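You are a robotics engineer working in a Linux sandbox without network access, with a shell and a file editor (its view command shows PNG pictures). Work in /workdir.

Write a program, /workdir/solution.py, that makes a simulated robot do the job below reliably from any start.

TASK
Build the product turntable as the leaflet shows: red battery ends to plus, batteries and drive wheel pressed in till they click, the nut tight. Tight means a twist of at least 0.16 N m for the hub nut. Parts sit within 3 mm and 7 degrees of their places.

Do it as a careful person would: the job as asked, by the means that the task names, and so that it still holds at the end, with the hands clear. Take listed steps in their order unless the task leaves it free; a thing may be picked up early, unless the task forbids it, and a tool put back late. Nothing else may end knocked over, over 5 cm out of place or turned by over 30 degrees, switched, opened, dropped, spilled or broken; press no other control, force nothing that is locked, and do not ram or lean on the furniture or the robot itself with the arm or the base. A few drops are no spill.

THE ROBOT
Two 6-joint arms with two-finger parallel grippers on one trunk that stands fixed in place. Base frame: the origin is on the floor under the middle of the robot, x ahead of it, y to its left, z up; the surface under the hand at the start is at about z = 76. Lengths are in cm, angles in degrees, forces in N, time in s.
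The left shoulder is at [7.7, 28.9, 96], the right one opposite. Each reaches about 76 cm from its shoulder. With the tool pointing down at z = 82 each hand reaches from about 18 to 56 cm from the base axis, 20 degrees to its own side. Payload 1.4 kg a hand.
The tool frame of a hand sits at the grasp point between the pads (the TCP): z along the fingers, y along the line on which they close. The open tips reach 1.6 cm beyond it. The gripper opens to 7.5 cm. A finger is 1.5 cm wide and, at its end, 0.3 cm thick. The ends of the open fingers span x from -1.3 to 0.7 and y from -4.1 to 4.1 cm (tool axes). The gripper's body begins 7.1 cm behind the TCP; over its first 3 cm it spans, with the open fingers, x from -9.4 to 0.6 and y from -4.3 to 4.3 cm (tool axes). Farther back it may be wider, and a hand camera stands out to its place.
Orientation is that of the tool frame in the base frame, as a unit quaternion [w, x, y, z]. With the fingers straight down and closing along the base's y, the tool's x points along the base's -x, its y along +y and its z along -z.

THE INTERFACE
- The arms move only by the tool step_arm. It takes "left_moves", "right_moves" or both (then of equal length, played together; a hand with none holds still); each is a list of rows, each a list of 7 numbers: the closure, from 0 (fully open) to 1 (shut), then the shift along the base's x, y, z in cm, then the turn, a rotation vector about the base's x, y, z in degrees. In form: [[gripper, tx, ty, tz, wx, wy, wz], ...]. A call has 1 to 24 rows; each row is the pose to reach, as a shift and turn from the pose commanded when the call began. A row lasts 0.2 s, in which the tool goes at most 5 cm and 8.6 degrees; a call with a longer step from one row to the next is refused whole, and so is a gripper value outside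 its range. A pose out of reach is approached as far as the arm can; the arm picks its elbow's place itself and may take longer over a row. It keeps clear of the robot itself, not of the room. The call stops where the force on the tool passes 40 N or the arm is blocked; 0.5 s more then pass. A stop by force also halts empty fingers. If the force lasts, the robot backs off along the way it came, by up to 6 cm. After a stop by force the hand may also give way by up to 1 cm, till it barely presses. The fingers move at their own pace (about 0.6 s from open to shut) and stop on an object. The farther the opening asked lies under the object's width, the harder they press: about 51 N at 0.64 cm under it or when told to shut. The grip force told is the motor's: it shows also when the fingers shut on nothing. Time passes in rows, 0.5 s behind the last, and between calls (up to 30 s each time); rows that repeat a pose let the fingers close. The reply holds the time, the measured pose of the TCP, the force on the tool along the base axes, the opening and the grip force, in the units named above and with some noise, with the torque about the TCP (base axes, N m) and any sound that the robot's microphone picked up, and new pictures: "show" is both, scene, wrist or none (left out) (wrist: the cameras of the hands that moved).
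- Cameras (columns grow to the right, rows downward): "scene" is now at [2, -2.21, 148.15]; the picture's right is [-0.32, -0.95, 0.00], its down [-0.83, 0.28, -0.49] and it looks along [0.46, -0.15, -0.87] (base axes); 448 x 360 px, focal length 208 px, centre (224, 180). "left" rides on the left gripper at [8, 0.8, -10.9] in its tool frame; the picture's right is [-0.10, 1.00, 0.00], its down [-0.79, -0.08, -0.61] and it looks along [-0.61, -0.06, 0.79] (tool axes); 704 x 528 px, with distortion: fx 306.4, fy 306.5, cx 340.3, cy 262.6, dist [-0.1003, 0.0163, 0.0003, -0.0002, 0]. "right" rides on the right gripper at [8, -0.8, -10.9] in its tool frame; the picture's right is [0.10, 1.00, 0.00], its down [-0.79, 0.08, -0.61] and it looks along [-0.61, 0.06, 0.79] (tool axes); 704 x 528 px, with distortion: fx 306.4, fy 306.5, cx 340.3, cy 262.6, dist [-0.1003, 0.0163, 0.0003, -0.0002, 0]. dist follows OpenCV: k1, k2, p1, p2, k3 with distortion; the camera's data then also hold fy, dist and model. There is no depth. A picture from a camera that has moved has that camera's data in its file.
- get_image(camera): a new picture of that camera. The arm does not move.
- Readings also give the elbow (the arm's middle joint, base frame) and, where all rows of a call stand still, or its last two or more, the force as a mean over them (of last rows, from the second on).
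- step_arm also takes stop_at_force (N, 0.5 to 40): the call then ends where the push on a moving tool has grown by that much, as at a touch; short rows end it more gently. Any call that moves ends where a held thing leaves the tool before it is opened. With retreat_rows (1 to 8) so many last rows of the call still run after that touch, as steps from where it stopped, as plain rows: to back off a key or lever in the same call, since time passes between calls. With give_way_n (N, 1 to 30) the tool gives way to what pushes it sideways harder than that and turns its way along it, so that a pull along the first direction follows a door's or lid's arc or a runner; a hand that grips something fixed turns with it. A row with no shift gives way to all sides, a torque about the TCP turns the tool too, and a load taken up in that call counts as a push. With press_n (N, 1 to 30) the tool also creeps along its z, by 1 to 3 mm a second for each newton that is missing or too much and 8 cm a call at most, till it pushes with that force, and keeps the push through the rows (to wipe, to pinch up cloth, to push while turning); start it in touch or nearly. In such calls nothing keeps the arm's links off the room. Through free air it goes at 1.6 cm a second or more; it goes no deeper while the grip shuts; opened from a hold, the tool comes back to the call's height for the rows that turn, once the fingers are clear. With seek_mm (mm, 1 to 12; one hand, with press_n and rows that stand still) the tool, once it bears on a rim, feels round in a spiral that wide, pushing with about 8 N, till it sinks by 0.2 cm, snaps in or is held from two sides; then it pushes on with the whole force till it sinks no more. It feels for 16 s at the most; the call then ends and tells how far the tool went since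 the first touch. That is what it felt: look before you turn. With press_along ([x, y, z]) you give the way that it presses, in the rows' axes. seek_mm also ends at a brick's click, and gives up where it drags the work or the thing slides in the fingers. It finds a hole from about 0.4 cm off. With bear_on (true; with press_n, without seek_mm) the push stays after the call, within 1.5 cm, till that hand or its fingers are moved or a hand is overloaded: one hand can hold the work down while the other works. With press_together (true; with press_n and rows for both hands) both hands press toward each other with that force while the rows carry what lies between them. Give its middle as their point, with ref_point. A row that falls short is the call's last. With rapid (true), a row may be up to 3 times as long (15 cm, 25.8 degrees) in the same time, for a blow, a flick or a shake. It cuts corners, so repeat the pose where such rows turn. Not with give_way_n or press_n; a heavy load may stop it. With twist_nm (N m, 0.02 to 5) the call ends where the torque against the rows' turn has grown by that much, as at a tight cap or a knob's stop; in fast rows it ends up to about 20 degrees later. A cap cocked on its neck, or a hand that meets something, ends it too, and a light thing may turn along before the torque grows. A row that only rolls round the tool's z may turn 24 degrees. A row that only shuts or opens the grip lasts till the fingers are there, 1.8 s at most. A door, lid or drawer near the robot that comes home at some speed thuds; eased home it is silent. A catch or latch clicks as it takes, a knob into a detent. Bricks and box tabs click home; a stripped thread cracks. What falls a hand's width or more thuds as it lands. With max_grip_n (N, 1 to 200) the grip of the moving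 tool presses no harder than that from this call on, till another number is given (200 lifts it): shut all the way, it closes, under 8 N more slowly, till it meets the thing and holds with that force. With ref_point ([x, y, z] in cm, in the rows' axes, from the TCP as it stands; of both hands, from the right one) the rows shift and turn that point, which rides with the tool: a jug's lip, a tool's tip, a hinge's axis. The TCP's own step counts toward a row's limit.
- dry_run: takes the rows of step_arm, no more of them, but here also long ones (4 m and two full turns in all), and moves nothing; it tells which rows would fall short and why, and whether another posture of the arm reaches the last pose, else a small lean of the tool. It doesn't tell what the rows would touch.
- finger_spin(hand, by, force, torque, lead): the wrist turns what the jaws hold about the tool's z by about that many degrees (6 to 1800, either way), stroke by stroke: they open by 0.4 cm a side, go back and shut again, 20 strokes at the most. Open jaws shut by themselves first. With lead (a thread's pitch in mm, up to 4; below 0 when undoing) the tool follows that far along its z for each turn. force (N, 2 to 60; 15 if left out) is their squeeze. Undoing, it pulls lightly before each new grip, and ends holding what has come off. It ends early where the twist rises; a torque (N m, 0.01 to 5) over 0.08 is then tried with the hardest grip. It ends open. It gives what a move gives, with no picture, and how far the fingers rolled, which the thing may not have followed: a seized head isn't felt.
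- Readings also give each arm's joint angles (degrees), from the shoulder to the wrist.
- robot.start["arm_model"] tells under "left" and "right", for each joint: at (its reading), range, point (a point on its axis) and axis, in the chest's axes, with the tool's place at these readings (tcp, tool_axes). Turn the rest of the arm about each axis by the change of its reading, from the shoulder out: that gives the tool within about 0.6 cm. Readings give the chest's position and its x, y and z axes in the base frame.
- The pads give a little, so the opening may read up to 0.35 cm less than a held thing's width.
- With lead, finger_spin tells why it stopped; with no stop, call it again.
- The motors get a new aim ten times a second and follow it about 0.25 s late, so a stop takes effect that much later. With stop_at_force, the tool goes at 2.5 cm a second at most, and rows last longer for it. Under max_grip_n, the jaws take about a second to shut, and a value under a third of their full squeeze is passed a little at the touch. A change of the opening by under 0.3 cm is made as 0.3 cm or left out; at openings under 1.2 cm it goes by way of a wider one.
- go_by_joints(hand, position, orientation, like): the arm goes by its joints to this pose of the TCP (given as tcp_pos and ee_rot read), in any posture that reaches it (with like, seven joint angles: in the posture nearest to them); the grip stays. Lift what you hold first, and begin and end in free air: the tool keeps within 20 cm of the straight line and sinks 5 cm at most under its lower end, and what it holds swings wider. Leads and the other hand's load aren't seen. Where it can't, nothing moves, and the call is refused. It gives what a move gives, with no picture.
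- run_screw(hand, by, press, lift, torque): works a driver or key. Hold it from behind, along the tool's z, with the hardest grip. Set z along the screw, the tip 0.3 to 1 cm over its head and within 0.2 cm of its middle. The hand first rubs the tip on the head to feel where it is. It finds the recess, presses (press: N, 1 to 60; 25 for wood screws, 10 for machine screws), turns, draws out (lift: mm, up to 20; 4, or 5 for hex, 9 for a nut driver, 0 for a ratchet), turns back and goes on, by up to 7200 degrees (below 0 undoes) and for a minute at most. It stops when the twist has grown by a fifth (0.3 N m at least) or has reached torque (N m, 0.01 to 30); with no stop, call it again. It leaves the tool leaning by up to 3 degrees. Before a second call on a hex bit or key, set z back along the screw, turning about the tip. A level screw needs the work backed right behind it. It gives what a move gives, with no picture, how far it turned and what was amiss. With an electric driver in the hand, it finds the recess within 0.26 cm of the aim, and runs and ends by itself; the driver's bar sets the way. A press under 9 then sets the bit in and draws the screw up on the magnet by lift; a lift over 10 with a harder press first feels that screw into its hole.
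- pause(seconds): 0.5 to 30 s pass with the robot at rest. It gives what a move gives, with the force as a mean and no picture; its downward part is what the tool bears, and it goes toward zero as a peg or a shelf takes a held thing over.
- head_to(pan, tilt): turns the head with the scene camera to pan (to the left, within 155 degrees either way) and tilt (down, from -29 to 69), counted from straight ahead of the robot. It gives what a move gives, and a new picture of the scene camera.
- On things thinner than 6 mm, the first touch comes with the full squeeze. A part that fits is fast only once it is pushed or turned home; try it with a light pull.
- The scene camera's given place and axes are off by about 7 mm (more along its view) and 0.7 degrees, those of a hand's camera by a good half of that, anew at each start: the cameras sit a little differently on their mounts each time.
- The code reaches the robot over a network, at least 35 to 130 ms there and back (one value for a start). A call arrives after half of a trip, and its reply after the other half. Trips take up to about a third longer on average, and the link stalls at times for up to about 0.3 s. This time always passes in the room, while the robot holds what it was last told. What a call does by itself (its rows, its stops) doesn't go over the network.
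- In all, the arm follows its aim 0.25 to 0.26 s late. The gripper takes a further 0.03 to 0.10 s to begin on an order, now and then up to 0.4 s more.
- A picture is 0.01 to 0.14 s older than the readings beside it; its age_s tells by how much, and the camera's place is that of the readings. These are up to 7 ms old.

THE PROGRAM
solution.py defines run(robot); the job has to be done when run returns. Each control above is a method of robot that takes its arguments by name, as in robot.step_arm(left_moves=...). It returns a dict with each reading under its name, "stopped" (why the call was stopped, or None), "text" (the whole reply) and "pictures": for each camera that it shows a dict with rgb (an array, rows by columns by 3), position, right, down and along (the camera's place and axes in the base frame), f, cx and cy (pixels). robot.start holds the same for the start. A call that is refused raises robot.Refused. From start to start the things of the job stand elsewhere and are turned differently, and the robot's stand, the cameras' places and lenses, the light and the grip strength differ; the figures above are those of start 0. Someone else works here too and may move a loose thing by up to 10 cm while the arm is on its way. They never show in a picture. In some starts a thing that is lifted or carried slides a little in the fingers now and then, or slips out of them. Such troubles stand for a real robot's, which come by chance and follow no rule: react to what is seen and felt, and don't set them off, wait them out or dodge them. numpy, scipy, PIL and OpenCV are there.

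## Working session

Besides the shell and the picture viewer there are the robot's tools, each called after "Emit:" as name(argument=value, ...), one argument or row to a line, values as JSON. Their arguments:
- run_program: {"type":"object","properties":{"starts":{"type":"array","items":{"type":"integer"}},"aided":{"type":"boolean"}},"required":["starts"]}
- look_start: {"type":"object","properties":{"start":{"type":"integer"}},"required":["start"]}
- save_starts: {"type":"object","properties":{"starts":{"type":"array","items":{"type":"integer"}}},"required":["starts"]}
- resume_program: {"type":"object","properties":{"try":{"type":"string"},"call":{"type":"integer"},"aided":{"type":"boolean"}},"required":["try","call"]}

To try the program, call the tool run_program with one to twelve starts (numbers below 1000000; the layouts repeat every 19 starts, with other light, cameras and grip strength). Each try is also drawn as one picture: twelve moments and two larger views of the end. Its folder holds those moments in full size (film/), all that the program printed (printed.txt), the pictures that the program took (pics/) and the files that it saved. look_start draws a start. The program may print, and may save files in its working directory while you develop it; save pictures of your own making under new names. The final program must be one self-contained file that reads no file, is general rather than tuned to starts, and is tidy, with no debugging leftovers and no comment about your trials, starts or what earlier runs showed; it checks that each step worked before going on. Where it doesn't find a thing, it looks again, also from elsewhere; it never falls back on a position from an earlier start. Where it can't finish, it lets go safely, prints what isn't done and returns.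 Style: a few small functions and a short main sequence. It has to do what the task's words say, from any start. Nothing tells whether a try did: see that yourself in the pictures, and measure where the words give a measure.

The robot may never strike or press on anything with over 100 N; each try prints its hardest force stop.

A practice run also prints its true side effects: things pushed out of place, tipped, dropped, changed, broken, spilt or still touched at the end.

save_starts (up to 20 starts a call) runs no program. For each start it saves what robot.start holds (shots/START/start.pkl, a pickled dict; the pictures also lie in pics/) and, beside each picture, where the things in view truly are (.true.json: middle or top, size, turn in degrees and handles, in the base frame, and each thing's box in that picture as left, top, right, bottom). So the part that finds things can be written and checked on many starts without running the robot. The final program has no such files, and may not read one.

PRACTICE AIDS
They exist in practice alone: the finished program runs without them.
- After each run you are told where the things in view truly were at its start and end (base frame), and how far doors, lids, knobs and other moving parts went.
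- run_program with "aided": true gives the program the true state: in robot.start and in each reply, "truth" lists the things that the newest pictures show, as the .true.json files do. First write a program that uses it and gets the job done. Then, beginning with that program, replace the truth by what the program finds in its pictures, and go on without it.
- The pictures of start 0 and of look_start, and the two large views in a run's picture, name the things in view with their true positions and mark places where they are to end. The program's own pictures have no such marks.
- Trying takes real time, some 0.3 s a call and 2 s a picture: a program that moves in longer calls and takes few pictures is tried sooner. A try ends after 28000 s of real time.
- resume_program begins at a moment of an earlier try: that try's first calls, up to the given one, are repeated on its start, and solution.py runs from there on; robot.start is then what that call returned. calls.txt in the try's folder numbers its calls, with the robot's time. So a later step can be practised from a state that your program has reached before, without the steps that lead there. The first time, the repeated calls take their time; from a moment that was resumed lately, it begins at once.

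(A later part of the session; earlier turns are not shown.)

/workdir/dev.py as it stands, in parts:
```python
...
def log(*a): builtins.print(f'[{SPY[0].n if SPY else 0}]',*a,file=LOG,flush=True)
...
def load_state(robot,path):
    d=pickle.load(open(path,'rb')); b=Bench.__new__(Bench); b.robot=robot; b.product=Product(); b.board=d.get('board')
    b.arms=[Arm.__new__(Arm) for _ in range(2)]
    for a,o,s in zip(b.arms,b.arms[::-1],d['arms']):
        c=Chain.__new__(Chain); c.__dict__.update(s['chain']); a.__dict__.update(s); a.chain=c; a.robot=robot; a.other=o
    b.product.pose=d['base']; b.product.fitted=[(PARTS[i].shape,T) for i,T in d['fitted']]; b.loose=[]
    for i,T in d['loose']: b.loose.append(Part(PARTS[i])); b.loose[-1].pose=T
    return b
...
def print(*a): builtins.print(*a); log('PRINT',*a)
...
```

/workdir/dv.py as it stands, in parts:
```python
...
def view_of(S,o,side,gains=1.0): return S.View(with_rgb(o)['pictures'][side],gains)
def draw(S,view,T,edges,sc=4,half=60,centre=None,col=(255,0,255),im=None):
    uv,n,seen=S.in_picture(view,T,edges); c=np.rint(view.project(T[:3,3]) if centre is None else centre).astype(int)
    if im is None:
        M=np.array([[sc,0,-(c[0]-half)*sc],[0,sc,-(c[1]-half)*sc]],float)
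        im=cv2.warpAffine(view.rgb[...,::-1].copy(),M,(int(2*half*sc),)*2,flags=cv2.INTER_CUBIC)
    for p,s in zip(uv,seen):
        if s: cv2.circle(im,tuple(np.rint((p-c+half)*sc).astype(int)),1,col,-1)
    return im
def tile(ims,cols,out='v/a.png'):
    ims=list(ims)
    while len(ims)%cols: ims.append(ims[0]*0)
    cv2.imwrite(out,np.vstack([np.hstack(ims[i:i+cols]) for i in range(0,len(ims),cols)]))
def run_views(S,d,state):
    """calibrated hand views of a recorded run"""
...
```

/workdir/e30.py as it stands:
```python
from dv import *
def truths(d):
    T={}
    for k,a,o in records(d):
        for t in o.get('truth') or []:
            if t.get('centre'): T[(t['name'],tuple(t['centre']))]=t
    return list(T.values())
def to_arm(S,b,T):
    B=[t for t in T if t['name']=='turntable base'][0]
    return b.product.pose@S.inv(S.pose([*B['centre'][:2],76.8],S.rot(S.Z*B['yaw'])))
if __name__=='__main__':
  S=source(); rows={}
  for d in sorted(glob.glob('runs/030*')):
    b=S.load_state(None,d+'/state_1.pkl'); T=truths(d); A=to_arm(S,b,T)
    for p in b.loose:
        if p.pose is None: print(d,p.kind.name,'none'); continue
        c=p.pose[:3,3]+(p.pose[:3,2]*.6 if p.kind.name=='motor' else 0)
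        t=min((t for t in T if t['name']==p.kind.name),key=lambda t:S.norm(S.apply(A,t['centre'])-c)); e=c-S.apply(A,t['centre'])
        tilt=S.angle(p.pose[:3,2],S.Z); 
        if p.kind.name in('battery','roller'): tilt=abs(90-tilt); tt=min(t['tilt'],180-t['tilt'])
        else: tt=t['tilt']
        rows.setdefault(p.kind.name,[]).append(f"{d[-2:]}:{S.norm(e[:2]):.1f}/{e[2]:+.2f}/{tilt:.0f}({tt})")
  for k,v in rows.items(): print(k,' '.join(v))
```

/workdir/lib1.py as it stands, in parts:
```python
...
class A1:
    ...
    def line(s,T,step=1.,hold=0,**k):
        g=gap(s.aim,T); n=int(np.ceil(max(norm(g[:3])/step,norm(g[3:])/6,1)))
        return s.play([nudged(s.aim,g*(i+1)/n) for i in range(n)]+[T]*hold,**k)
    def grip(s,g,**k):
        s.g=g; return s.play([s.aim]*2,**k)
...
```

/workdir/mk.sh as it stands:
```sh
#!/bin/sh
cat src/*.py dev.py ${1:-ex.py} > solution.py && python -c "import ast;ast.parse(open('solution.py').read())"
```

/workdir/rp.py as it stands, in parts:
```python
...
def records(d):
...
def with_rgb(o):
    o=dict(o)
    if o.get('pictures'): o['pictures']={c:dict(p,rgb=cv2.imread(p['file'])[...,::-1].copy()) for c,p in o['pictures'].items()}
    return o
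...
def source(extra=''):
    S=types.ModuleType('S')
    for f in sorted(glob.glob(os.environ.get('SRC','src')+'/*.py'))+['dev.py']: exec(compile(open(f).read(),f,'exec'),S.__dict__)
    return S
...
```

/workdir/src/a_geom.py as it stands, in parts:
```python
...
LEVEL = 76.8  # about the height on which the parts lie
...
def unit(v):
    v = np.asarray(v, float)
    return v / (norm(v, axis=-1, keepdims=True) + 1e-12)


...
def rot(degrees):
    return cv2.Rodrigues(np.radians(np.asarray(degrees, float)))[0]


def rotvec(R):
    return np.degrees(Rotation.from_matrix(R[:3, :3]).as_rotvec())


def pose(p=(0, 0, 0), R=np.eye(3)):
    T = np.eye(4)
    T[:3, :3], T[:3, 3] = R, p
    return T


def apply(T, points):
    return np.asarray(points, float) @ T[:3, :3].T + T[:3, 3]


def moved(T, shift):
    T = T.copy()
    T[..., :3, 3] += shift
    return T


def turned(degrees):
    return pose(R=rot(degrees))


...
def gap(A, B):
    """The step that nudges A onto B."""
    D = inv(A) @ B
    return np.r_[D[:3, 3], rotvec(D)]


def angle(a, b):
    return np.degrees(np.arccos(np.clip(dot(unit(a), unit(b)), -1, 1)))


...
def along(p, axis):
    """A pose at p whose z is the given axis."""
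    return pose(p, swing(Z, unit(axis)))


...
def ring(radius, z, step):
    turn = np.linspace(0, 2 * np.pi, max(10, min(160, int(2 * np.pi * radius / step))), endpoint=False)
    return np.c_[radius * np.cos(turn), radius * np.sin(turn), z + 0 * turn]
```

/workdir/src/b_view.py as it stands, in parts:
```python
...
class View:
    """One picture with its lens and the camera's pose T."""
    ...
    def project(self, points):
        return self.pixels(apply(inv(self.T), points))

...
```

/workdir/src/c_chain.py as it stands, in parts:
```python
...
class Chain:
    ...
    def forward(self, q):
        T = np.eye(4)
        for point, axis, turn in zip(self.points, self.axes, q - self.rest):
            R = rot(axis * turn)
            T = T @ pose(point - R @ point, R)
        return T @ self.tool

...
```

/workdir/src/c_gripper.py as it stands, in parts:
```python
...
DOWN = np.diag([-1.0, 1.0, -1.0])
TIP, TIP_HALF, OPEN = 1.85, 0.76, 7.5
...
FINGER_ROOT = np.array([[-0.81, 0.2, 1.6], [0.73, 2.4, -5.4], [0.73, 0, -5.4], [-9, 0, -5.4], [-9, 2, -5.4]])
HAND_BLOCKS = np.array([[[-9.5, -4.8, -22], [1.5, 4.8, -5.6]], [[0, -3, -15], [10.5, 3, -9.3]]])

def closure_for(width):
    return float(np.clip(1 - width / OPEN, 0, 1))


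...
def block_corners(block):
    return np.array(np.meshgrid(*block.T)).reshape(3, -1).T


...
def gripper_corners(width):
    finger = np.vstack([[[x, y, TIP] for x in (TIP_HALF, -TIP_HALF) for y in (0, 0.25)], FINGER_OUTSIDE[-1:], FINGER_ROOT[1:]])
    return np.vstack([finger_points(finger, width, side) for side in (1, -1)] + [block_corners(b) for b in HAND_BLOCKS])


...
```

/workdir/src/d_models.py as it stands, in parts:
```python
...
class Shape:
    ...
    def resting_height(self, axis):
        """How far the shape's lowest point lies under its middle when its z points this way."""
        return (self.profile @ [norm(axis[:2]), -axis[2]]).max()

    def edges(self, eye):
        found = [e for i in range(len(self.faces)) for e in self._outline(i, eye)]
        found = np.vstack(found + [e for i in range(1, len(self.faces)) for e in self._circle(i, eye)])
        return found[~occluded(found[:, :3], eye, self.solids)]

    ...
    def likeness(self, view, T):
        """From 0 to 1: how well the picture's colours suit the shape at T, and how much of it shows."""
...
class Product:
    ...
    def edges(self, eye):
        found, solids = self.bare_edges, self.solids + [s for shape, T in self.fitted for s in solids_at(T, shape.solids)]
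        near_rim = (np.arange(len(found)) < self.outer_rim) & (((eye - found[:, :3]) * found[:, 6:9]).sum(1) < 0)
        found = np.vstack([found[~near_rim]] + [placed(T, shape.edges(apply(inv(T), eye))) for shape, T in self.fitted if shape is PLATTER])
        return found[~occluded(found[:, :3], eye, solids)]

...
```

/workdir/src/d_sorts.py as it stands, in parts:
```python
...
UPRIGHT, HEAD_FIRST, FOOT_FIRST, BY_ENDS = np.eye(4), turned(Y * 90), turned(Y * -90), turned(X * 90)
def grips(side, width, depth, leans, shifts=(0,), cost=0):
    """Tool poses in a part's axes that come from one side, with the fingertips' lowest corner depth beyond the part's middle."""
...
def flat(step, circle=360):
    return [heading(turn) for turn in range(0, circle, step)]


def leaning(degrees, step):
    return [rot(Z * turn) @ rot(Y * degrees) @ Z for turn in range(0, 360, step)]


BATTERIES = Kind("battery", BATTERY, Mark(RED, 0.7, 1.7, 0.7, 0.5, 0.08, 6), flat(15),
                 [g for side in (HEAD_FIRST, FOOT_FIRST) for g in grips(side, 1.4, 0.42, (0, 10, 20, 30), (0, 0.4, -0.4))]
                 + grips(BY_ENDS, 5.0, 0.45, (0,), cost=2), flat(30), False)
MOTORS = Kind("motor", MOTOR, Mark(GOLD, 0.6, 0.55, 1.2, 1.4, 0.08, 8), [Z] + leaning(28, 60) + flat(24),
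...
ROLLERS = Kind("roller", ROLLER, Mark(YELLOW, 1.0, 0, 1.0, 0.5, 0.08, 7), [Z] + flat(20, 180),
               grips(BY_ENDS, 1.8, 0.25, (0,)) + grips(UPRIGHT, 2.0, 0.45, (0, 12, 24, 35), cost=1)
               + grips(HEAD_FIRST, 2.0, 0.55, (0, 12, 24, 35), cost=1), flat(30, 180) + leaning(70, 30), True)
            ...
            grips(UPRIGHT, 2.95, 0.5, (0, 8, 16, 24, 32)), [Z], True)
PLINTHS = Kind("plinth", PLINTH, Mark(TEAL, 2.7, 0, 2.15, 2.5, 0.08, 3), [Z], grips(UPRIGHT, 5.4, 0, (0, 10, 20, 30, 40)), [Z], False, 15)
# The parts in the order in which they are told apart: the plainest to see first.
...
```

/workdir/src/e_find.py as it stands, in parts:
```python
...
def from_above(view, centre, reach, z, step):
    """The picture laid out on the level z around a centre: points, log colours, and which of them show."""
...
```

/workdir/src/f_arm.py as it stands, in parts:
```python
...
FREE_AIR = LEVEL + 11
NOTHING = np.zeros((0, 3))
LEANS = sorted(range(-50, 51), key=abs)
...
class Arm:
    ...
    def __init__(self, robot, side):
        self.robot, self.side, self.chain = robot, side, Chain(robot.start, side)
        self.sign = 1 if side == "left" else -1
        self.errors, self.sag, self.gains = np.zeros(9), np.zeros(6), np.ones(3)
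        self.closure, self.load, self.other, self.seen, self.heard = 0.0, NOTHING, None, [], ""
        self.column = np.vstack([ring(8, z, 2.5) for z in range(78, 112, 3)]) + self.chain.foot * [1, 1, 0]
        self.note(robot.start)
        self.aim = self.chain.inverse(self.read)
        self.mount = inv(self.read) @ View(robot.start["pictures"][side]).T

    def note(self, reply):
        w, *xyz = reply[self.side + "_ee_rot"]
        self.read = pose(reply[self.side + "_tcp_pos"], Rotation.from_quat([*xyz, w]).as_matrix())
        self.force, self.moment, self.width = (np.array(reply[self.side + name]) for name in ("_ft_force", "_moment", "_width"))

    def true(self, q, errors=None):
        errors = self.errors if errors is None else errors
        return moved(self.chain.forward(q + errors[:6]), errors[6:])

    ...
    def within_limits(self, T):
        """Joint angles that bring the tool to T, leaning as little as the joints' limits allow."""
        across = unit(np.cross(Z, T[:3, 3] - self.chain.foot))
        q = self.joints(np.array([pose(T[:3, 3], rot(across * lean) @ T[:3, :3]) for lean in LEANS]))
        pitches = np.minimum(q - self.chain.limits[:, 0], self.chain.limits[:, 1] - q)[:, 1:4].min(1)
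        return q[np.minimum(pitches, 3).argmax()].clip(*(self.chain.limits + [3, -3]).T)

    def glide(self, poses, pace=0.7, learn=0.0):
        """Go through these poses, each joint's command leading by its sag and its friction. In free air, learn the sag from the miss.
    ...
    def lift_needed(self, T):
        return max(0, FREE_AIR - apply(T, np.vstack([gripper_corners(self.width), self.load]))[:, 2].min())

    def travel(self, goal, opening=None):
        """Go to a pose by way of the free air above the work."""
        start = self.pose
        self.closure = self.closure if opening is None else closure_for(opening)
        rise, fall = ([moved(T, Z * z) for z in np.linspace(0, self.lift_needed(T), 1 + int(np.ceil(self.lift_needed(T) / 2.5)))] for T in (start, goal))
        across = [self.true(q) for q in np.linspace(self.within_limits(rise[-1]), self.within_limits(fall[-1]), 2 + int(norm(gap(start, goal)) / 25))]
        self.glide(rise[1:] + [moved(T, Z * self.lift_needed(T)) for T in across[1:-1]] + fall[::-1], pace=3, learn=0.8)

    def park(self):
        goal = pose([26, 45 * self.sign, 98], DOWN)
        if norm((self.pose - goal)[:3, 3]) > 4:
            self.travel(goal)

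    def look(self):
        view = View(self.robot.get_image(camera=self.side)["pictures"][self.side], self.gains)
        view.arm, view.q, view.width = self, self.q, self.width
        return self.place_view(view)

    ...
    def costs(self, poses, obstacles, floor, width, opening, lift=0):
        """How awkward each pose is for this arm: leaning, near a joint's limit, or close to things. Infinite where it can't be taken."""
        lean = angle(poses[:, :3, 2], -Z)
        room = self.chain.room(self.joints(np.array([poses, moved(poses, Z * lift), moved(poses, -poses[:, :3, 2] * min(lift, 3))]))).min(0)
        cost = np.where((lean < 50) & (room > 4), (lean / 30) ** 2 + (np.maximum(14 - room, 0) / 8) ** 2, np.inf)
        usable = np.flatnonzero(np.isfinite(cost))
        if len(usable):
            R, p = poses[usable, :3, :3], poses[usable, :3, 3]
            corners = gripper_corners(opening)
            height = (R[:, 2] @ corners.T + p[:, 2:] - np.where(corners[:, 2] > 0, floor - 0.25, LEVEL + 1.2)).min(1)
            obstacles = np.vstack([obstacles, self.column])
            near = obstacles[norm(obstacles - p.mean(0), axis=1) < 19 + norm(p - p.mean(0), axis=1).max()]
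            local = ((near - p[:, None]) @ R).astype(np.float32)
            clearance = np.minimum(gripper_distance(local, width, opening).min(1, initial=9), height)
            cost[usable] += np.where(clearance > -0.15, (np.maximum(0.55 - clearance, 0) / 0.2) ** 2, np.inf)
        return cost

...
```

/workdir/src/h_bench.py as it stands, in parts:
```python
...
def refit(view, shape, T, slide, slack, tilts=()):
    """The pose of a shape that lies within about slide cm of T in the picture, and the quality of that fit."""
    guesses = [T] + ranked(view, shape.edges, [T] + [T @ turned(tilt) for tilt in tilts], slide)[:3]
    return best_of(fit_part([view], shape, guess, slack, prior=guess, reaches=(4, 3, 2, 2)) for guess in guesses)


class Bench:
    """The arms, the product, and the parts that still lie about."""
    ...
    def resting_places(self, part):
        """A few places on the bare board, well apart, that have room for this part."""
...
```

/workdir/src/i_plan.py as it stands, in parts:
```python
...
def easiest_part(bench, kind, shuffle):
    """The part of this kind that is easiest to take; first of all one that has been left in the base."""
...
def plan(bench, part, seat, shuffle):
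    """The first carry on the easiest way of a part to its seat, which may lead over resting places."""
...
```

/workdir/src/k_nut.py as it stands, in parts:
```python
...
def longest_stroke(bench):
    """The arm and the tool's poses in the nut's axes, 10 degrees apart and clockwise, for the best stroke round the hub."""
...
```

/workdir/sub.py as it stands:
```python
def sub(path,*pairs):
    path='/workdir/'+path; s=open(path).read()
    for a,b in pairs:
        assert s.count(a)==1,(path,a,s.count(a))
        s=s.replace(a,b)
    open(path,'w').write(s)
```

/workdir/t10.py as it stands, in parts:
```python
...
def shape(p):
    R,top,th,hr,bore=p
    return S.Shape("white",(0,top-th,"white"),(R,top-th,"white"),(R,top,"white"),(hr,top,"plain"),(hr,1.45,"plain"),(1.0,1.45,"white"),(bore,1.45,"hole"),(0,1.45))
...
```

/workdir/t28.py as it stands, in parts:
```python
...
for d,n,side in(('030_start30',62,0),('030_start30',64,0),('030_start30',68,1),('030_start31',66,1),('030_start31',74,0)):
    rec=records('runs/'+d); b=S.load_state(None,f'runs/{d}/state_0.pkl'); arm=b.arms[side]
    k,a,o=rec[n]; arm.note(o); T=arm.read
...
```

View /workdir/runs/030_start30/film.png

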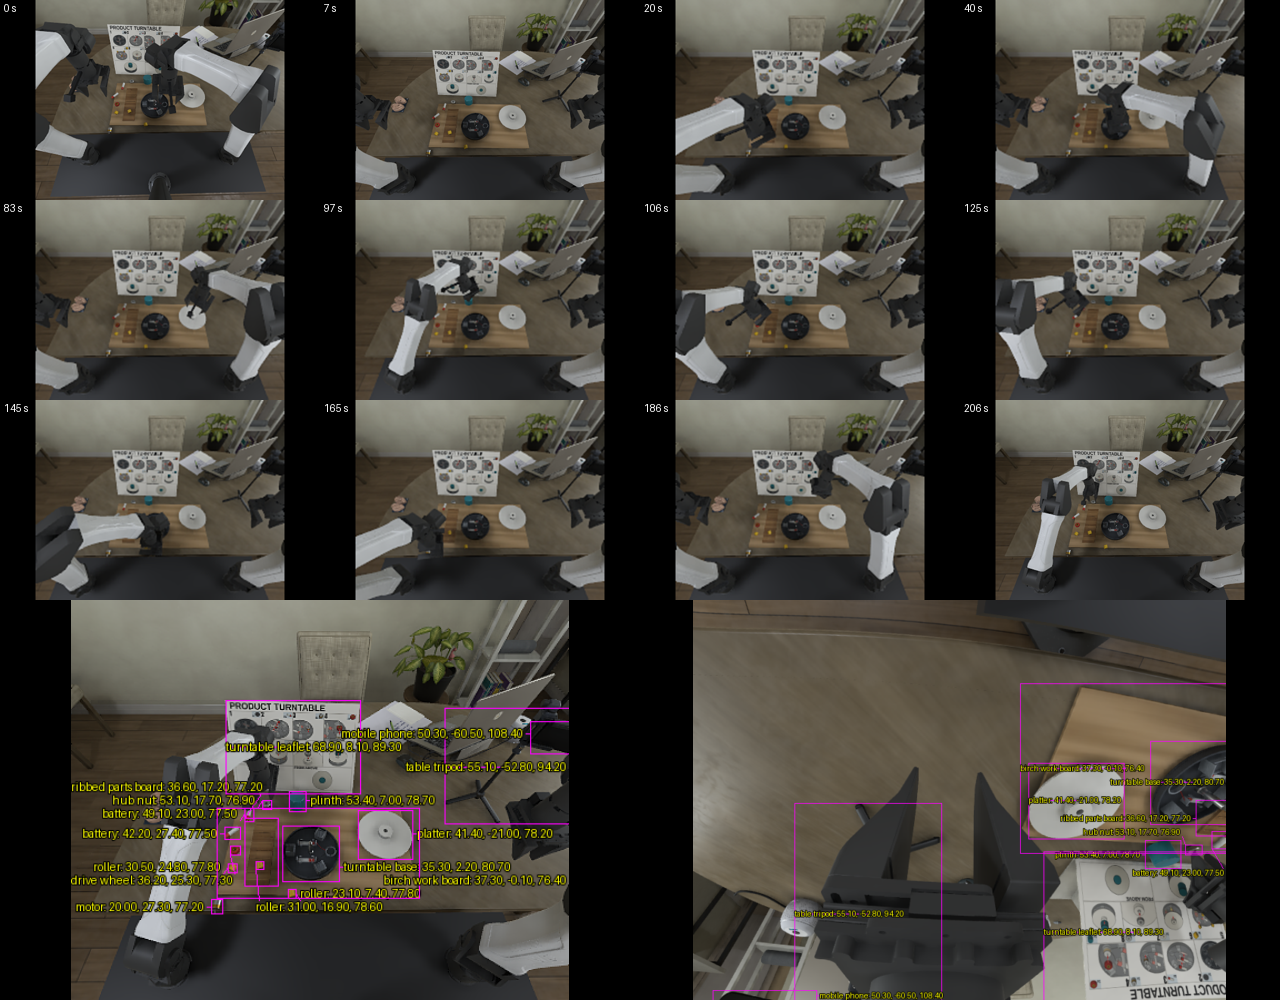

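```bash
cd /workdir && cat > ex.py <<'E'

import re
def _run(robot):
    bench=Bench(robot); L,R=bench.arms
    R.park(); L.travel(pose([30,10,95],DOWN),0)
    def probe(a,b,Rt):
        start=L.chain.forward(L.aim); P=np.linspace(a,b,24)
        rows=[[1.0,*(p-start[:3,3]).tolist(),*rotvec(Rt@start[:3,:3].T).tolist()] for p in P]
        o=robot.r.dry_run(left_moves=rows); t=o['text'] if isinstance(o,dict) else str(o)
        m=re.search(r'rows? (\d+)',t); log(a,b,P[int(m.group(1))-1] if m else None,t[:150].replace('\n',' / '))
    for z in (80,83,86,88,90,92,94):
        probe([21,0,z],[9.5,0,z],DOWN)
    for x in (6,10,13):
        probe([x,5,98],[x,5,86.5],DOWN)
    for y in (14,22,30,40):
        probe([26,y,82],[14.5,y,82],DOWN)
    L.travel(pose([36,6,92],rot(Z*0)@DOWN),OPEN)
    R.travel(pose([38,-12,96],rot(X*65)@rot(Z*90)@DOWN),OPEN); R.look(); log(L.read,R.read)
    R.travel(pose([44,-9,96],rot(X*55)@rot(Z*60)@DOWN),OPEN); R.look(); log(R.read)
    robot.head_to(pan=10,tilt=60)
E
./mk.sh
```

```text
(no output)
```

Emit:
run_program(
  starts=[0],
  aided=true,
)

```text
start 0: the program ran to its end; ended at 11 s after 21 calls; force stops 0; side effects: none; picture: runs/031_start0/film.png
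truly, at the start (base frame, cm): turntable base middle [41.5, -11.7, 80.7], turned -91.0 degrees; roller middle [29.9, 8.8, 77.8], turned -118.0 degrees; roller middle [36.4, 0.4, 78.4], turned -101.0 degrees; roller middle [43.0, 1.8, 78.5], turned 127.0 degrees; motor middle [44.8, 13.9, 78.4], turned -25.0 degrees; platter middle [37.9, -41.4, 78.2], turned 21.0 degrees; plinth middle [54.5, -5.6, 78.9], turned 80.0 degrees; battery middle [55.4, -23.7, 77.5], turned 148.0 degrees; battery middle [55.0, -13.6, 77.5], turned 97.0 degrees; drive wheel middle [40.2, 10.5, 77.3], turned 69.0 degrees; hub nut middle [51.3, 13.8, 77.5], turned -80.0 degrees; ribbed parts board middle [42.6, 3.3, 77.2], turned -91.0 degrees; birch work board middle [43.4, -14.0, 76.4], turned -91.0 degrees; table tripod middle [60.1, -67.8, 94.2], turned -90.0 degrees; mobile phone middle [55.3, -75.5, 108.4], turned -112.0 degrees; demonstration ear block middle [56.5, 38.4, 78.1], turned -90.0 degrees
truly, at the end (base frame, cm): turntable base middle [41.5, -11.7, 80.7], turned -91.0 degrees; roller middle [29.9, 8.8, 77.8], turned -118.0 degrees; roller middle [36.4, 0.4, 78.4], turned -101.0 degrees; roller middle [43.0, 1.8, 78.5], turned 127.0 degrees; motor middle [44.8, 13.9, 78.4], turned -25.0 degrees; platter middle [37.9, -41.4, 78.2], turned 21.0 degrees; plinth middle [54.5, -5.6, 78.9], turned 80.0 degrees; battery middle [55.4, -23.7, 77.5], turned 148.0 degrees; battery middle [55.0, -13.6, 77.5], turned 97.0 degrees; drive wheel middle [40.2, 10.5, 77.3], turned 69.0 degrees; hub nut middle [51.3, 13.8, 77.5], turned -80.0 degrees; ribbed parts board middle [42.6, 3.3, 77.2], turned -91.0 degrees; birch work board middle [43.4, -14.0, 76.4], turned -91.0 degrees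; turntable leaflet middle [75.0, -2.2, 89.3], turned -96.0 degrees; demonstration ear block middle [56.5, 38.4, 78.1], turned -90.0 degrees
```

```bash
cd /workdir && cut -c1-230 runs/031_start0/log.txt | head -50; ls runs/031_start0/pics
```

```text
[1] [21, 0, 80] [9.5, 0, 80] [16.5  0.  80. ] left hand would fall short: row 10, 11, 12, 13, 14, 15, 16, 17, 18, 19, 20, 21, 22, 23, 24 (row 10: the arm would meet the robot's body; short by 0.7 
[1] [21, 0, 83] [9.5, 0, 83] [16.5  0.  83. ] left hand would fall short: row 10, 11, 12, 13, 14, 15, 16, 17, 18, 19, 20, 21, 22, 23, 24 (row 10: the arm would meet the robot's body; short by 0.6 
[1] [21, 0, 86] [9.5, 0, 86] [16.5  0.  86. ] left hand would fall short: row 10, 11, 12, 13, 14, 15, 16, 17, 18, 19, 20, 21, 22, 23, 24 (row 10: the arm would meet the robot's body; short by 0.6 
[1] [21, 0, 88] [9.5, 0, 88] None every row is in reach
[1] [21, 0, 90] [9.5, 0, 90] None every row is in reach
[1] [21, 0, 92] [9.5, 0, 92] None every row is in reach
[1] [21, 0, 94] [9.5, 0, 94] None every row is in reach
[1] [6, 5, 98] [6, 5, 86.5] [ 6.  5. 87.] left hand would fall short: row 23, 24 (row 23: the arm would meet the robot's body; short by 0.5 cm and 0.0 degrees; no clear posture reaches the las
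[1] [10, 5, 98] [10, 5, 86.5] [10.  5. 87.] left hand would fall short: row 23, 24 (row 23: the arm would meet the robot's body; short by 0.5 cm and 0.0 degrees; no clear posture reaches the las
[1] [13, 5, 98] [13, 5, 86.5] [13.  5. 87.] left hand would fall short: row 23, 24 (row 23: the arm would meet the robot's body; short by 0.5 cm and 0.0 degrees; no clear posture reaches the las
[1] [26, 14, 82] [14.5, 14, 82] [16.5 14.  82. ] left hand would fall short: row 20, 21, 22, 23, 24 (row 20: the arm would meet the robot's body; short by 0.6 cm and 0.0 degrees; no clear posture rea
[1] [26, 22, 82] [14.5, 22, 82] [16.5 22.  82. ] left hand would fall short: row 20, 21, 22, 23, 24 (row 20: the arm would meet the robot's body; short by 0.6 cm and 0.0 degrees; no clear posture rea
[1] [26, 30, 82] [14.5, 30, 82] [22. 30. 82.] left hand would fall short: row 9, 10, 11, 12, 13, 14, 15, 16, 17, 18, 19, 20, 21, 22, 23, 24 (row 9: the arm would meet the robot's body; short by 0.
[1] [26, 40, 82] [14.5, 40, 82] [16.5 40.  82. ] left hand would fall short: row 20, 21, 22, 23, 24 (row 20: the arm would meet the robot's body; short by 0.7 cm and 0.0 degrees; no clear posture rea
[4] [[-1.    0.    0.01 36.19]
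 [ 0.    1.   -0.01  5.85]
 [-0.01 -0.01 -1.   92.1 ]
 [ 0.    0.    0.    1.  ]] [[ -0.    -1.    -0.    37.91]
 [ -0.43   0.     0.9  -12.14]
 [ -0.9    0.    -0.43  95.81]
 [  0.     0.     0.     1.  ]]
[6] [[-0.5  -0.87 -0.   44.07]
 [-0.5   0.28  0.82 -8.88]
 [-0.71  0.41 -0.57 95.99]
 [ 0.    0.    0.    1.  ]]
000_left.json
000_left.png
000_right.json
000_right.png
000_scene.json
000_scene.png
019_right.json
019_right.png
021_right.json
021_right.png
022_scene.json
022_scene.png
```

```bash
cd /workdir && cat > t29.py <<'E'
from dv import *
S=source(); Z=S.Z
rec=records('runs/031_start0'); r=type('R',(),{})(); r.start=with_rgb(rec[0][2]); b=S.Bench(r); ims=[]
for k,a,o in rec:
    if 'left_tcp_pos' in o:
        for arm in b.arms: arm.note(o)
    if k=='get_image':
        v=view_of(S,o,'right'); im=v.rgb[...,::-1].copy(); T=b.arms[0].read
        for blk in (np.array([[0,-3,-15],[10.5,3,-9.3]]),):
            c=S.block_corners(blk); uv=v.project(S.apply(T,c)).astype(int)
            for i in range(8):
                for j in range(i):
                    if (c[i]!=c[j]).sum()==1: cv2.line(im,tuple(uv[i]),tuple(uv[j]),(255,0,255),1)
        for p in ([8,.8,-10.9],[0,0,1.6],[0,3.75,1.6],[0,-3.75,1.6]): cv2.circle(im,tuple(v.project(S.apply(T,p)).astype(int)),3,(0,255,0),-1)
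        ims.append(np.clip(255*(im/255.)**.7,0,255).astype(np.uint8))
tile(ims,2)
E
python t29.py
```

```text
(no output)
```

View /workdir/v/a.png

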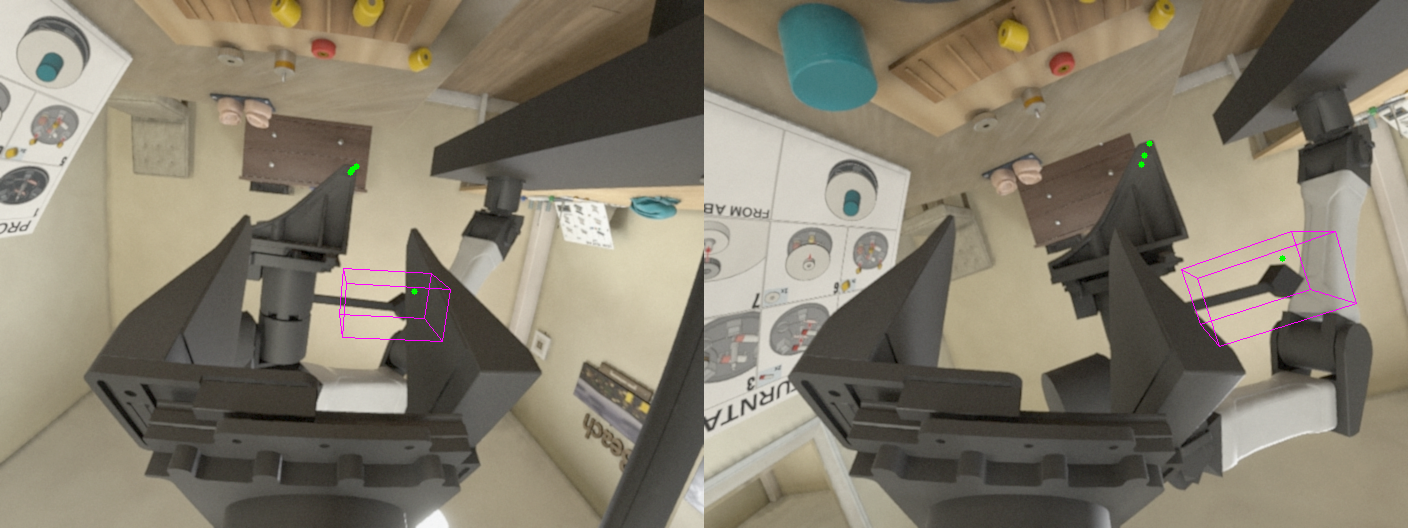

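```bash
cd /workdir && : > ex.py && python - <<'E'
from sub import sub
sub('src/c_gripper.py',('HAND_BLOCKS = np.array([[[-9.5, -4.8, -22], [1.5, 4.8, -5.6]], [[0, -3, -15], [10.5, 3, -9.3]]])','HAND_BLOCKS = np.array([[[-9.5, -4.8, -22], [1.5, 4.8, -5.6]], [[0, -2.2, -14], [10.2, 2.2, -10.7]]])'))
sub('src/f_arm.py',
('NOTHING = np.zeros((0, 3))','PLATFORM_FRONT, PLATFORM_TOP = 16.6, 86.2  # what the arms stand on\nNOTHING = np.zeros((0, 3))'),
("""        self.column = np.vstack([ring(8, z, 2.5) for z in range(78, 112, 3)]) + self.chain.foot * [1, 1, 0]
""","""        self.columns = np.vstack([ring(r, z, 2) + self.chain.foot * [1, y, 0] for r, y in ((6.5, 1), (9, -1)) for z in range(86, 112, 2)])
"""),
("""    def travel(self, goal, opening=None):
        \"\"\"Go to a pose by way of the free air above the work.\"\"\"
        start = self.pose
        self.closure = self.closure if opening is None else closure_for(opening)
        rise, fall = ([moved(T, Z * z) for z in np.linspace(0, self.lift_needed(T), 1 + int(np.ceil(self.lift_needed(T) / 2.5)))] for T in (start, goal))
        across = [self.true(q) for q in np.linspace(self.within_limits(rise[-1]), self.within_limits(fall[-1]), 2 + int(norm(gap(start, goal)) / 25))]
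        self.glide(rise[1:] + [moved(T, Z * self.lift_needed(T)) for T in across[1:-1]] + fall[::-1], pace=3, learn=0.8)
""","""    def cleared(self, T):
        \"\"\"T raised into the free air and moved off the arm's own column.\"\"\"
        out = unit((T[:3, 3] - self.chain.foot) * [1, 1, 0])
        return moved(T, Z * self.lift_needed(T) + out * max(0, 9 - ((apply(T, gripper_corners(OPEN)) - self.chain.foot) @ out).min()))

    def travel(self, goal, opening=None):
        \"\"\"Go to a pose by way of the free air above the work.\"\"\"
        start = self.pose
        rise, fall = ([moved(T, Z * z) for z in np.linspace(0, self.lift_needed(T), 1 + int(np.ceil(self.lift_needed(T) / 2.5)))] for T in (start, goal))
        across = [self.true(q) for q in np.linspace(self.within_limits(rise[-1]), self.within_limits(fall[-1]), 2 + int(norm(gap(start, goal)) / 25))]
        if opening is not None and opening > self.width + 1 and len(rise) > 1:
            self.glide(rise[1:], pace=3)
            rise = []
        self.closure = self.closure if opening is None else closure_for(opening)
        self.glide(rise[1:] + [self.cleared(T) for T in across[1:-1]] + fall[::-1], pace=3, learn=0.8)
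"""),
("(lean < 50) & (room > 4)","(lean < 64) & (room > 4)"),
("""            corners = gripper_corners(opening)
            height = (R[:, 2] @ corners.T + p[:, 2:] - np.where(corners[:, 2] > 0, floor - 0.25, LEVEL + 1.2)).min(1)
            obstacles = np.vstack([obstacles, self.column])
""","""            corners = gripper_corners(opening)
            x, _, z = np.moveaxis(R @ corners.T + p[:, :, None], 1, 0)
            tips, body = z[:, corners[:, 2] > 0].min(1) - floor + 0.25, (z[:, corners[:, 2] < 0].min(1) - LEVEL - 0.3) * 0.4
            height = np.minimum(np.minimum(tips, body), np.maximum(x - PLATFORM_FRONT, z - PLATFORM_TOP).min(1))
            obstacles = np.vstack([obstacles, self.columns])
"""))
sub('src/d_sorts.py',
("""grips(side, 1.4, 0.42, (0, 10, 20, 30), (0, 0.4, -0.4))]
                 + grips(BY_ENDS, 5.0, 0.45, (0,), cost=2), flat(30), False)""",
"""grips(side, 1.4, 0.42, (0, 10, 20, 30, 38, 45, 51), (0, 0.4, -0.4))]
                 + [g for skew in (0, 13, -13, 26, -26) for g in grips(BY_ENDS @ turned(Z * skew), 5.1, 0.42, (0, 38, 45, 51), cost=2 + abs(skew) / 8)],
                 flat(30), False)"""),
("grips(UPRIGHT, 2.0, 0.45, (0, 12, 24, 35), cost=1)","grips(UPRIGHT, 2.0, 0.45, (0, 12, 24, 35, 44, 51), cost=1)"),
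("grips(UPRIGHT, 5.4, 0, (0, 10, 20, 30, 40)), [Z]","grips(UPRIGHT, 5.4, 0, (0, 10, 20, 30, 38, 45, 51, 57, 63)), [Z] + leaning(20, 45)"),
)
E
cat > t30.py <<'E'
# planner on the surveyed states of run 030
from dv import *
import time
S=source(); Z=S.Z
S.log=lambda *a: msgs.append(a)
for s in sys.argv[1:]:
    b=S.load_state(None,f'runs/030_start{s}/state_1.pkl'); out=[]; t0=time.time()
    for a in b.arms: a.columns=np.vstack([S.ring(r, z, 2) + a.chain.foot * [1, y, 0] for r, y in ((6.5, 1), (9, -1)) for z in range(86, 112, 2)])
    for seat in S.SEATS:
        for k in range(4):
            part=S.easiest_part(b,seat.kind,0); msgs=[]
            try: c=S.plan(b,part,seat,0)
            except S.Trouble as e: out.append(seat.kind.name[:3]+':FAIL'); b.loose.remove(part); break
            m=msgs[-1]; w=m[7].split()
            if not c.to_seat or float(w[1])+float(w[3])>3: out.append(f"{seat.kind.name[:3]}{'' if c.to_seat else '>'}:{m[4][0]}{m[6]}({w[1]}+{w[3]})@{S.angle((c.start@c.grip.T)[:3,2],-Z):.0f}/{S.angle((c.end@c.grip.T)[:3,2],-Z):.0f}")
            if c.to_seat: b.loose.remove(part); b.product.fitted.append((part.shape,S.inv(b.product.pose)@c.end)); break
            a=c.end[:3,2]; a=Z if a[2]>.7 else S.unit(a*[1,1,0]); part.pose=S.along([*c.end[:2,3],76.8+part.shape.resting_height(a)],a)
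        if seat.kind is S.NUTS:
            arm,st=S.longest_stroke(b); out.append(f'turn:{arm.side[0]}{len(st)*10-10}@{S.angle(st[0][:3,2],-Z):.0f}')
    print(s,int(s)%19,' '.join(out),'%.0fs'%(time.time()-t0),flush=True)
E
(python t30.py 23 30 21 25 32 36 > v/p1.txt &) ; python t30.py 29 31 22 27 33 37; sleep 5; cat v/p1.txt
```

```text
29 10 bat:l26(1.8+8.9)@34/20 bat:l44(12.2+4.6)@48/45 mot>:l27(1.4+1.4)@32/35 rol:l12(1.9+14.2)@35/45 rol>:l9(1.9+1.9)@35/35 rol:l0(0.0+6.6)@0/10 rol>:l2(2.7+1.3)@45/26 rol:l0(0.0+7.5)@0/20 turn:l110@32 pli:r3(2.3+2.3)@45/45 47s
31 12 bat:l48(1.0+3.3)@30/31 bat:r21(0.9+3.6)@11/10 rol:r0(0.4+5.4)@20/10 rol:l0(0.1+5.4)@9/10 rol>:r3(1.8+1.9)@35/35 rol:r0(0.0+5.4)@0/10 turn:r180@0 13s
22 3 bat:r14(1.9+2.8)@21/22 bat:l8(2.0+4.2)@40/39 mot>:r27(2.1+1.4)@33/35 rol:r0(0.4+5.4)@10/10 rol>:l9(1.8+1.9)@35/35 rol:r0(0.0+5.4)@0/10 rol:r0(1.0+5.4)@30/10 turn:r180@0 14s
27 8 bat:l46(2.1+4.1)@38/39 bat:r8(2.2+4.2)@41/39 mot:r0(1.3+3.0)@34/35 rol:r0(1.0+5.4)@30/10 rol:l0(0.0+5.4)@5/10 rol:r0(0.4+5.4)@20/10 turn:r180@0 2s
33 14 bat:r21(0.1+3.1)@10/10 bat:r11(2.5+3.0)@29/31 rol:r0(0.0+5.4)@0/10 rol:l0(0.0+5.4)@1/10 rol:r0(0.0+5.4)@1/10 turn:r180@0 2s
37 18 bat:r59(1.2+5.9)@1/10 bat:r17(0.3+3.4)@10/14 rol:r0(0.2+5.4)@10/10 rol>:r3(1.8+1.9)@35/35 rol:r0(0.0+5.4)@0/10 rol:r0(1.8+5.4)@40/10 turn:r180@0 9s
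23 4 bat>:l78(2.1+1.5)@19/21 bat:l42(2.3+3.4)@45/45 bat>:l3(2.0+2.3)@41/45 bat:r17(0.3+3.4)@10/14 mot>:r14(1.2+1.4)@33/35 rol:r0(1.8+11.2)@40/30 rol:l0(0.0+5.4)@1/10 rol>:l9(3.6+1.9)@35/35 rol:r0(0.0+5.4)@0/10 turn:l120@24 pli:r0(3.4+4.4)@54/63 56s
30 11 bat:l21(0.2+12.9)@12/31 bat:l102(3.9+14.3)@0/10 mot:FAIL rol:l0(0.0+5.4)@1/10 rol:l0(0.0+5.4)@2/10 rol:l0(0.3+5.4)@15/10 turn:l180@0 2s
21 2 bat:r14(1.5+2.8)@30/22 bat:l48(1.0+3.3)@29/31 rol:r0(0.3+5.4)@10/10 rol:l0(0.0+5.4)@2/10 rol:l0(0.4+5.4)@16/10 turn:r180@0 2s
25 6 bat:r60(0.1+7.0)@11/14 bat:l45(1.6+3.9)@38/39 rol>:l0(0.0+0.0)@0/0 rol:r0(0.0+7.5)@0/20 rol:l0(0.0+5.4)@6/10 rol:l0(0.6+5.4)@20/10 turn:r180@8 10s
32 13 bat:l42(1.0+3.4)@30/45 bat:l54(6.4+3.5)@23/14 mot>:l14(1.2+1.4)@32/35 rol:r0(1.0+6.0)@30/10 rol:l0(0.1+5.4)@7/10 rol:l0(0.1+5.4)@8/10 turn:r180@8 pli:r4(1.7+1.6)@39/38 20s
```

```bash
cd /workdir && cat > t31.py <<'E'
from dv import *
S=source(); Z=S.Z; ims=[]
for d in sorted(glob.glob('runs/030*')):
    b=S.load_state(None,d+'/state_1.pkl'); im=np.zeros((280,280,3),np.uint8); c=b.product.pose[:3,3]
    px=lambda p:(int(140-(p[1]-c[1])*5),int(140-(p[0]-c[0])*5))
    for p,r in zip(*b.board): cv2.circle(im,px(p),1,(0,int(min(255,60+r*40)),0),-1)
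    for p in b.obstacles(): cv2.circle(im,px(p),1,(255,255,255),-1)
    pl=b.resting_places(b.loose[8])
    for p in pl: cv2.circle(im,px(p),6,(0,0,255),2)
    cv2.putText(im,d[-2:]+' %d'%len(pl),(5,20),0,.7,(0,255,255),2); ims.append(im)
tile(ims,4)
E
python t31.py
```

```text
(no output)
```

View /workdir/v/a.png

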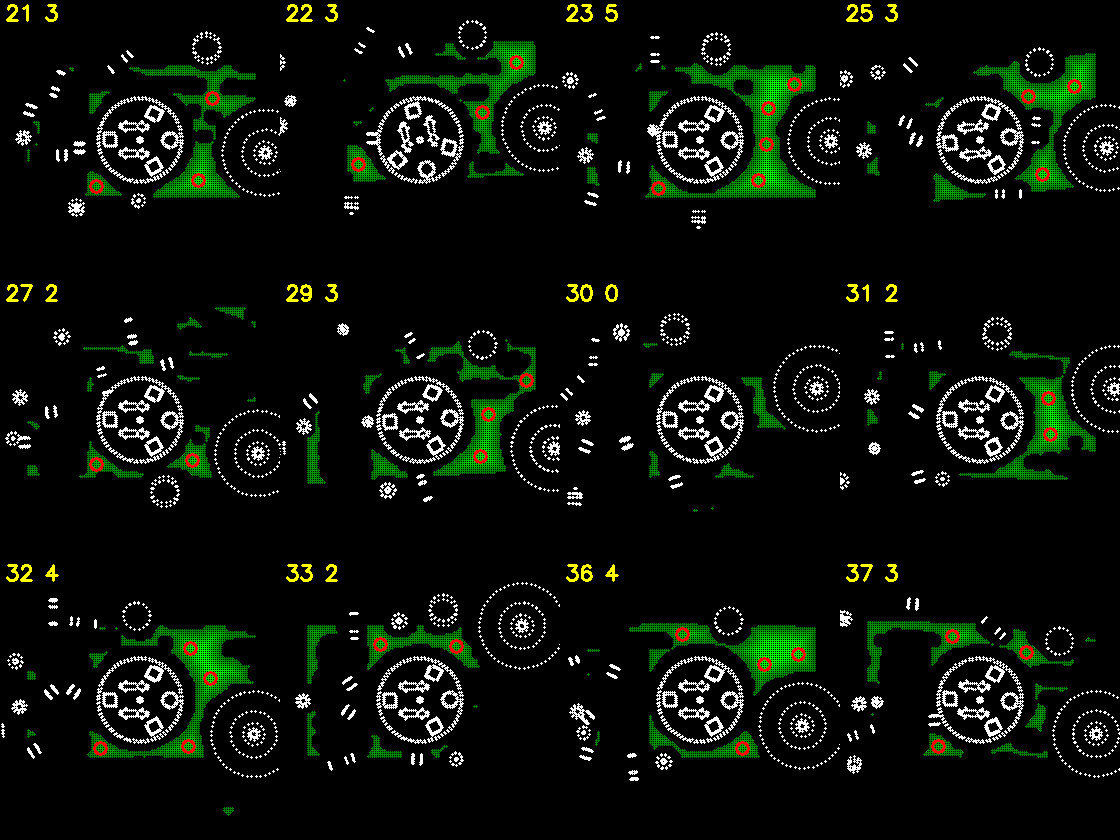

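```bash
cd /workdir && cat > t32.py <<'E'
from dv import *
S=source(); Z=S.Z; ims=[]; M={}
for d in sorted(glob.glob('runs/030*')):
    b,views=run_views(S,d,d+'/state_0.pkl'); views=views[:12]; c=b.product.pose[:3,3]
    layers=[S.from_above(v,c,32,76.8,.4) for v in views]
    col=np.ma.median(np.ma.array([c for _,c,_ in layers],mask=[np.dstack([~s]*3) for _,_,s in layers]),0).filled(0)
    M[d]=(layers[0][0],col,c)
    im=np.clip(np.exp(col)-15,0,255).astype(np.uint8)[...,::-1].transpose(1,0,2)[::-1,::-1]
    im=cv2.resize(im,None,fx=2,fy=2)[40:-50].copy(); cv2.putText(im,d[-2:],(5,20),0,.7,(0,255,255),2); ims.append(im)
tile(ims,4); pickle.dump(M,open('v/mosaics.pkl','wb'))
E
python t32.py
```

```text
(no output)
```

View /workdir/v/a.png

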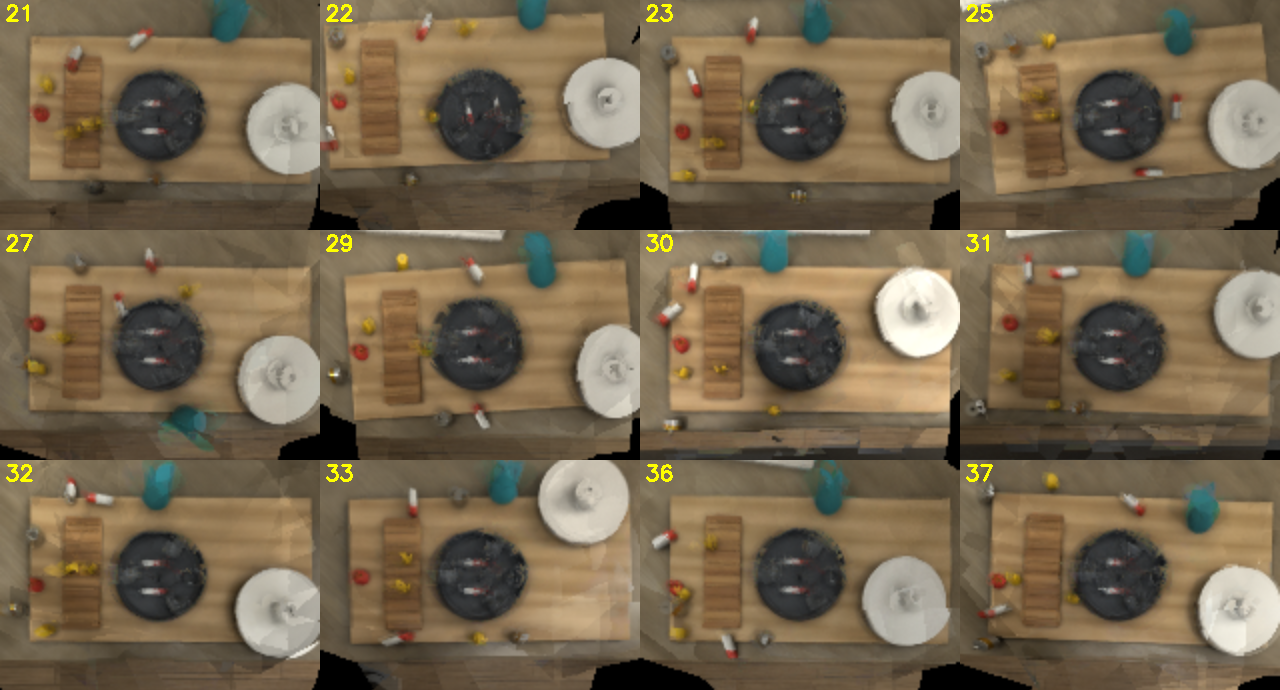

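```bash
cd /workdir && cat > ds30.py <<'E'
# small crops are not enough: keep whole views of nut and motor, with true places in the arm's frame
from e30 import *
S=source(); out=[]
for d in sorted(glob.glob('runs/030*')):
    b,views=run_views(S,d,d+'/state_1.pkl'); T=truths(d); A=to_arm(S,b,T)
    marks=[(int(l.split(']')[0][1:]),l.split('PART ')[1].strip()) for l in open(d+'/log.txt') if 'PART ' in l]+[(9999,'')]
    for (n,name),(m,_) in zip(marks,marks[1:]):
        if name in('motor','hub nut'):
            p=[p for p in b.loose if p.kind.name==name][0]; t=[t for t in T if t['name']==name][0]; ax=p.pose[:3,2] if t['tilt']>3 else S.Z
            P=S.along(S.apply(A,t['centre'])-(ax*.6 if name=='motor' else 0),ax)
            for v in views:
                if n<v.i<=m: out.append(dict(name=name,run=d[-2:],i=v.i,tilt=t['tilt'],P=P,v={k:x for k,x in v.__dict__.items() if k not in('arm','truth','smooth')}))
pickle.dump(out,open('v/ds30.pkl','wb')); print(len(out))
E
cat > m30.py <<'E'
from dv import *
S=source(); Z=S.Z
def load(name):
    out=[]
    for e in pickle.load(open('v/ds30.pkl','rb')):
        if e['name']==name:
            v=S.View.__new__(S.View); v.__dict__.update(e['v']); v.smooth=cv2.GaussianBlur((v.rgb*v.gains).astype(np.float32),(0,0),.6); e['v']=v; out.append(e)
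    return out
def score(D,shape,show=False,slack=.4):
    E=[]; ims=[]
    for e in D:
        v,P=e['v'],e['P']; ray=S.unit((P-v.T)[:3,3]); r=[]
        for dd in(-.6,.6):
            T,q=S.refit(v,shape,S.moved(P,ray*dd),1.2,[slack]*3+[3]*3); T,q=S.refit(v,shape,T,.3,[slack]*3+[3]*3); r.append(((T-P)[:3,3]@ray,S.angle(T[:3,2],P[:3,2]),q,shape.likeness(v,T)))
        E.append(r)
        if show: ims.append(draw(S,v,T,shape.edges(S.apply(S.inv(T),v.T[:3,3])),sc=2,half=44)); cv2.putText(ims[-1],'%s %+.1f %.2f'%(e['run'],r[1][0],q),(2,14),0,.5,(0,255,255),1)
    E=np.array(E); m=E[:,:,0].mean(1)
    print('depth mean %.2f sd %.2f max %.2f hyst %.2f tilt %.1f q %.2f qmin %.2f like min %.2f'%(m.mean(),m.std(),abs(m-m.mean()).max(),abs(E[:,0,0]-E[:,1,0]).mean(),E[:,:,1].mean(),E[:,:,2].mean(),E[:,:,2].min(),E[:,:,3].min()))
    if show: tile(ims,8)
    return E
E
python ds30.py && python - <<'E'
from m30 import *
D=load('hub nut'); score(D,S.NUT,True)
E
```

```text
92Traceback (most recent call last):
  File "<stdin>", line 2, in <module>
  File "/workdir/m30.py", line 7, in load
    v=S.View.__new__(S.View); v.__dict__.update(e['v']); v.smooth=cv2.GaussianBlur((v.rgb*v.gains).astype(np.float32),(0,0),.6); e['v']=v; out.append(e)
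                                                                                          ^^^^^^^
AttributeError: 'View' object has no attribute 'gains'
```

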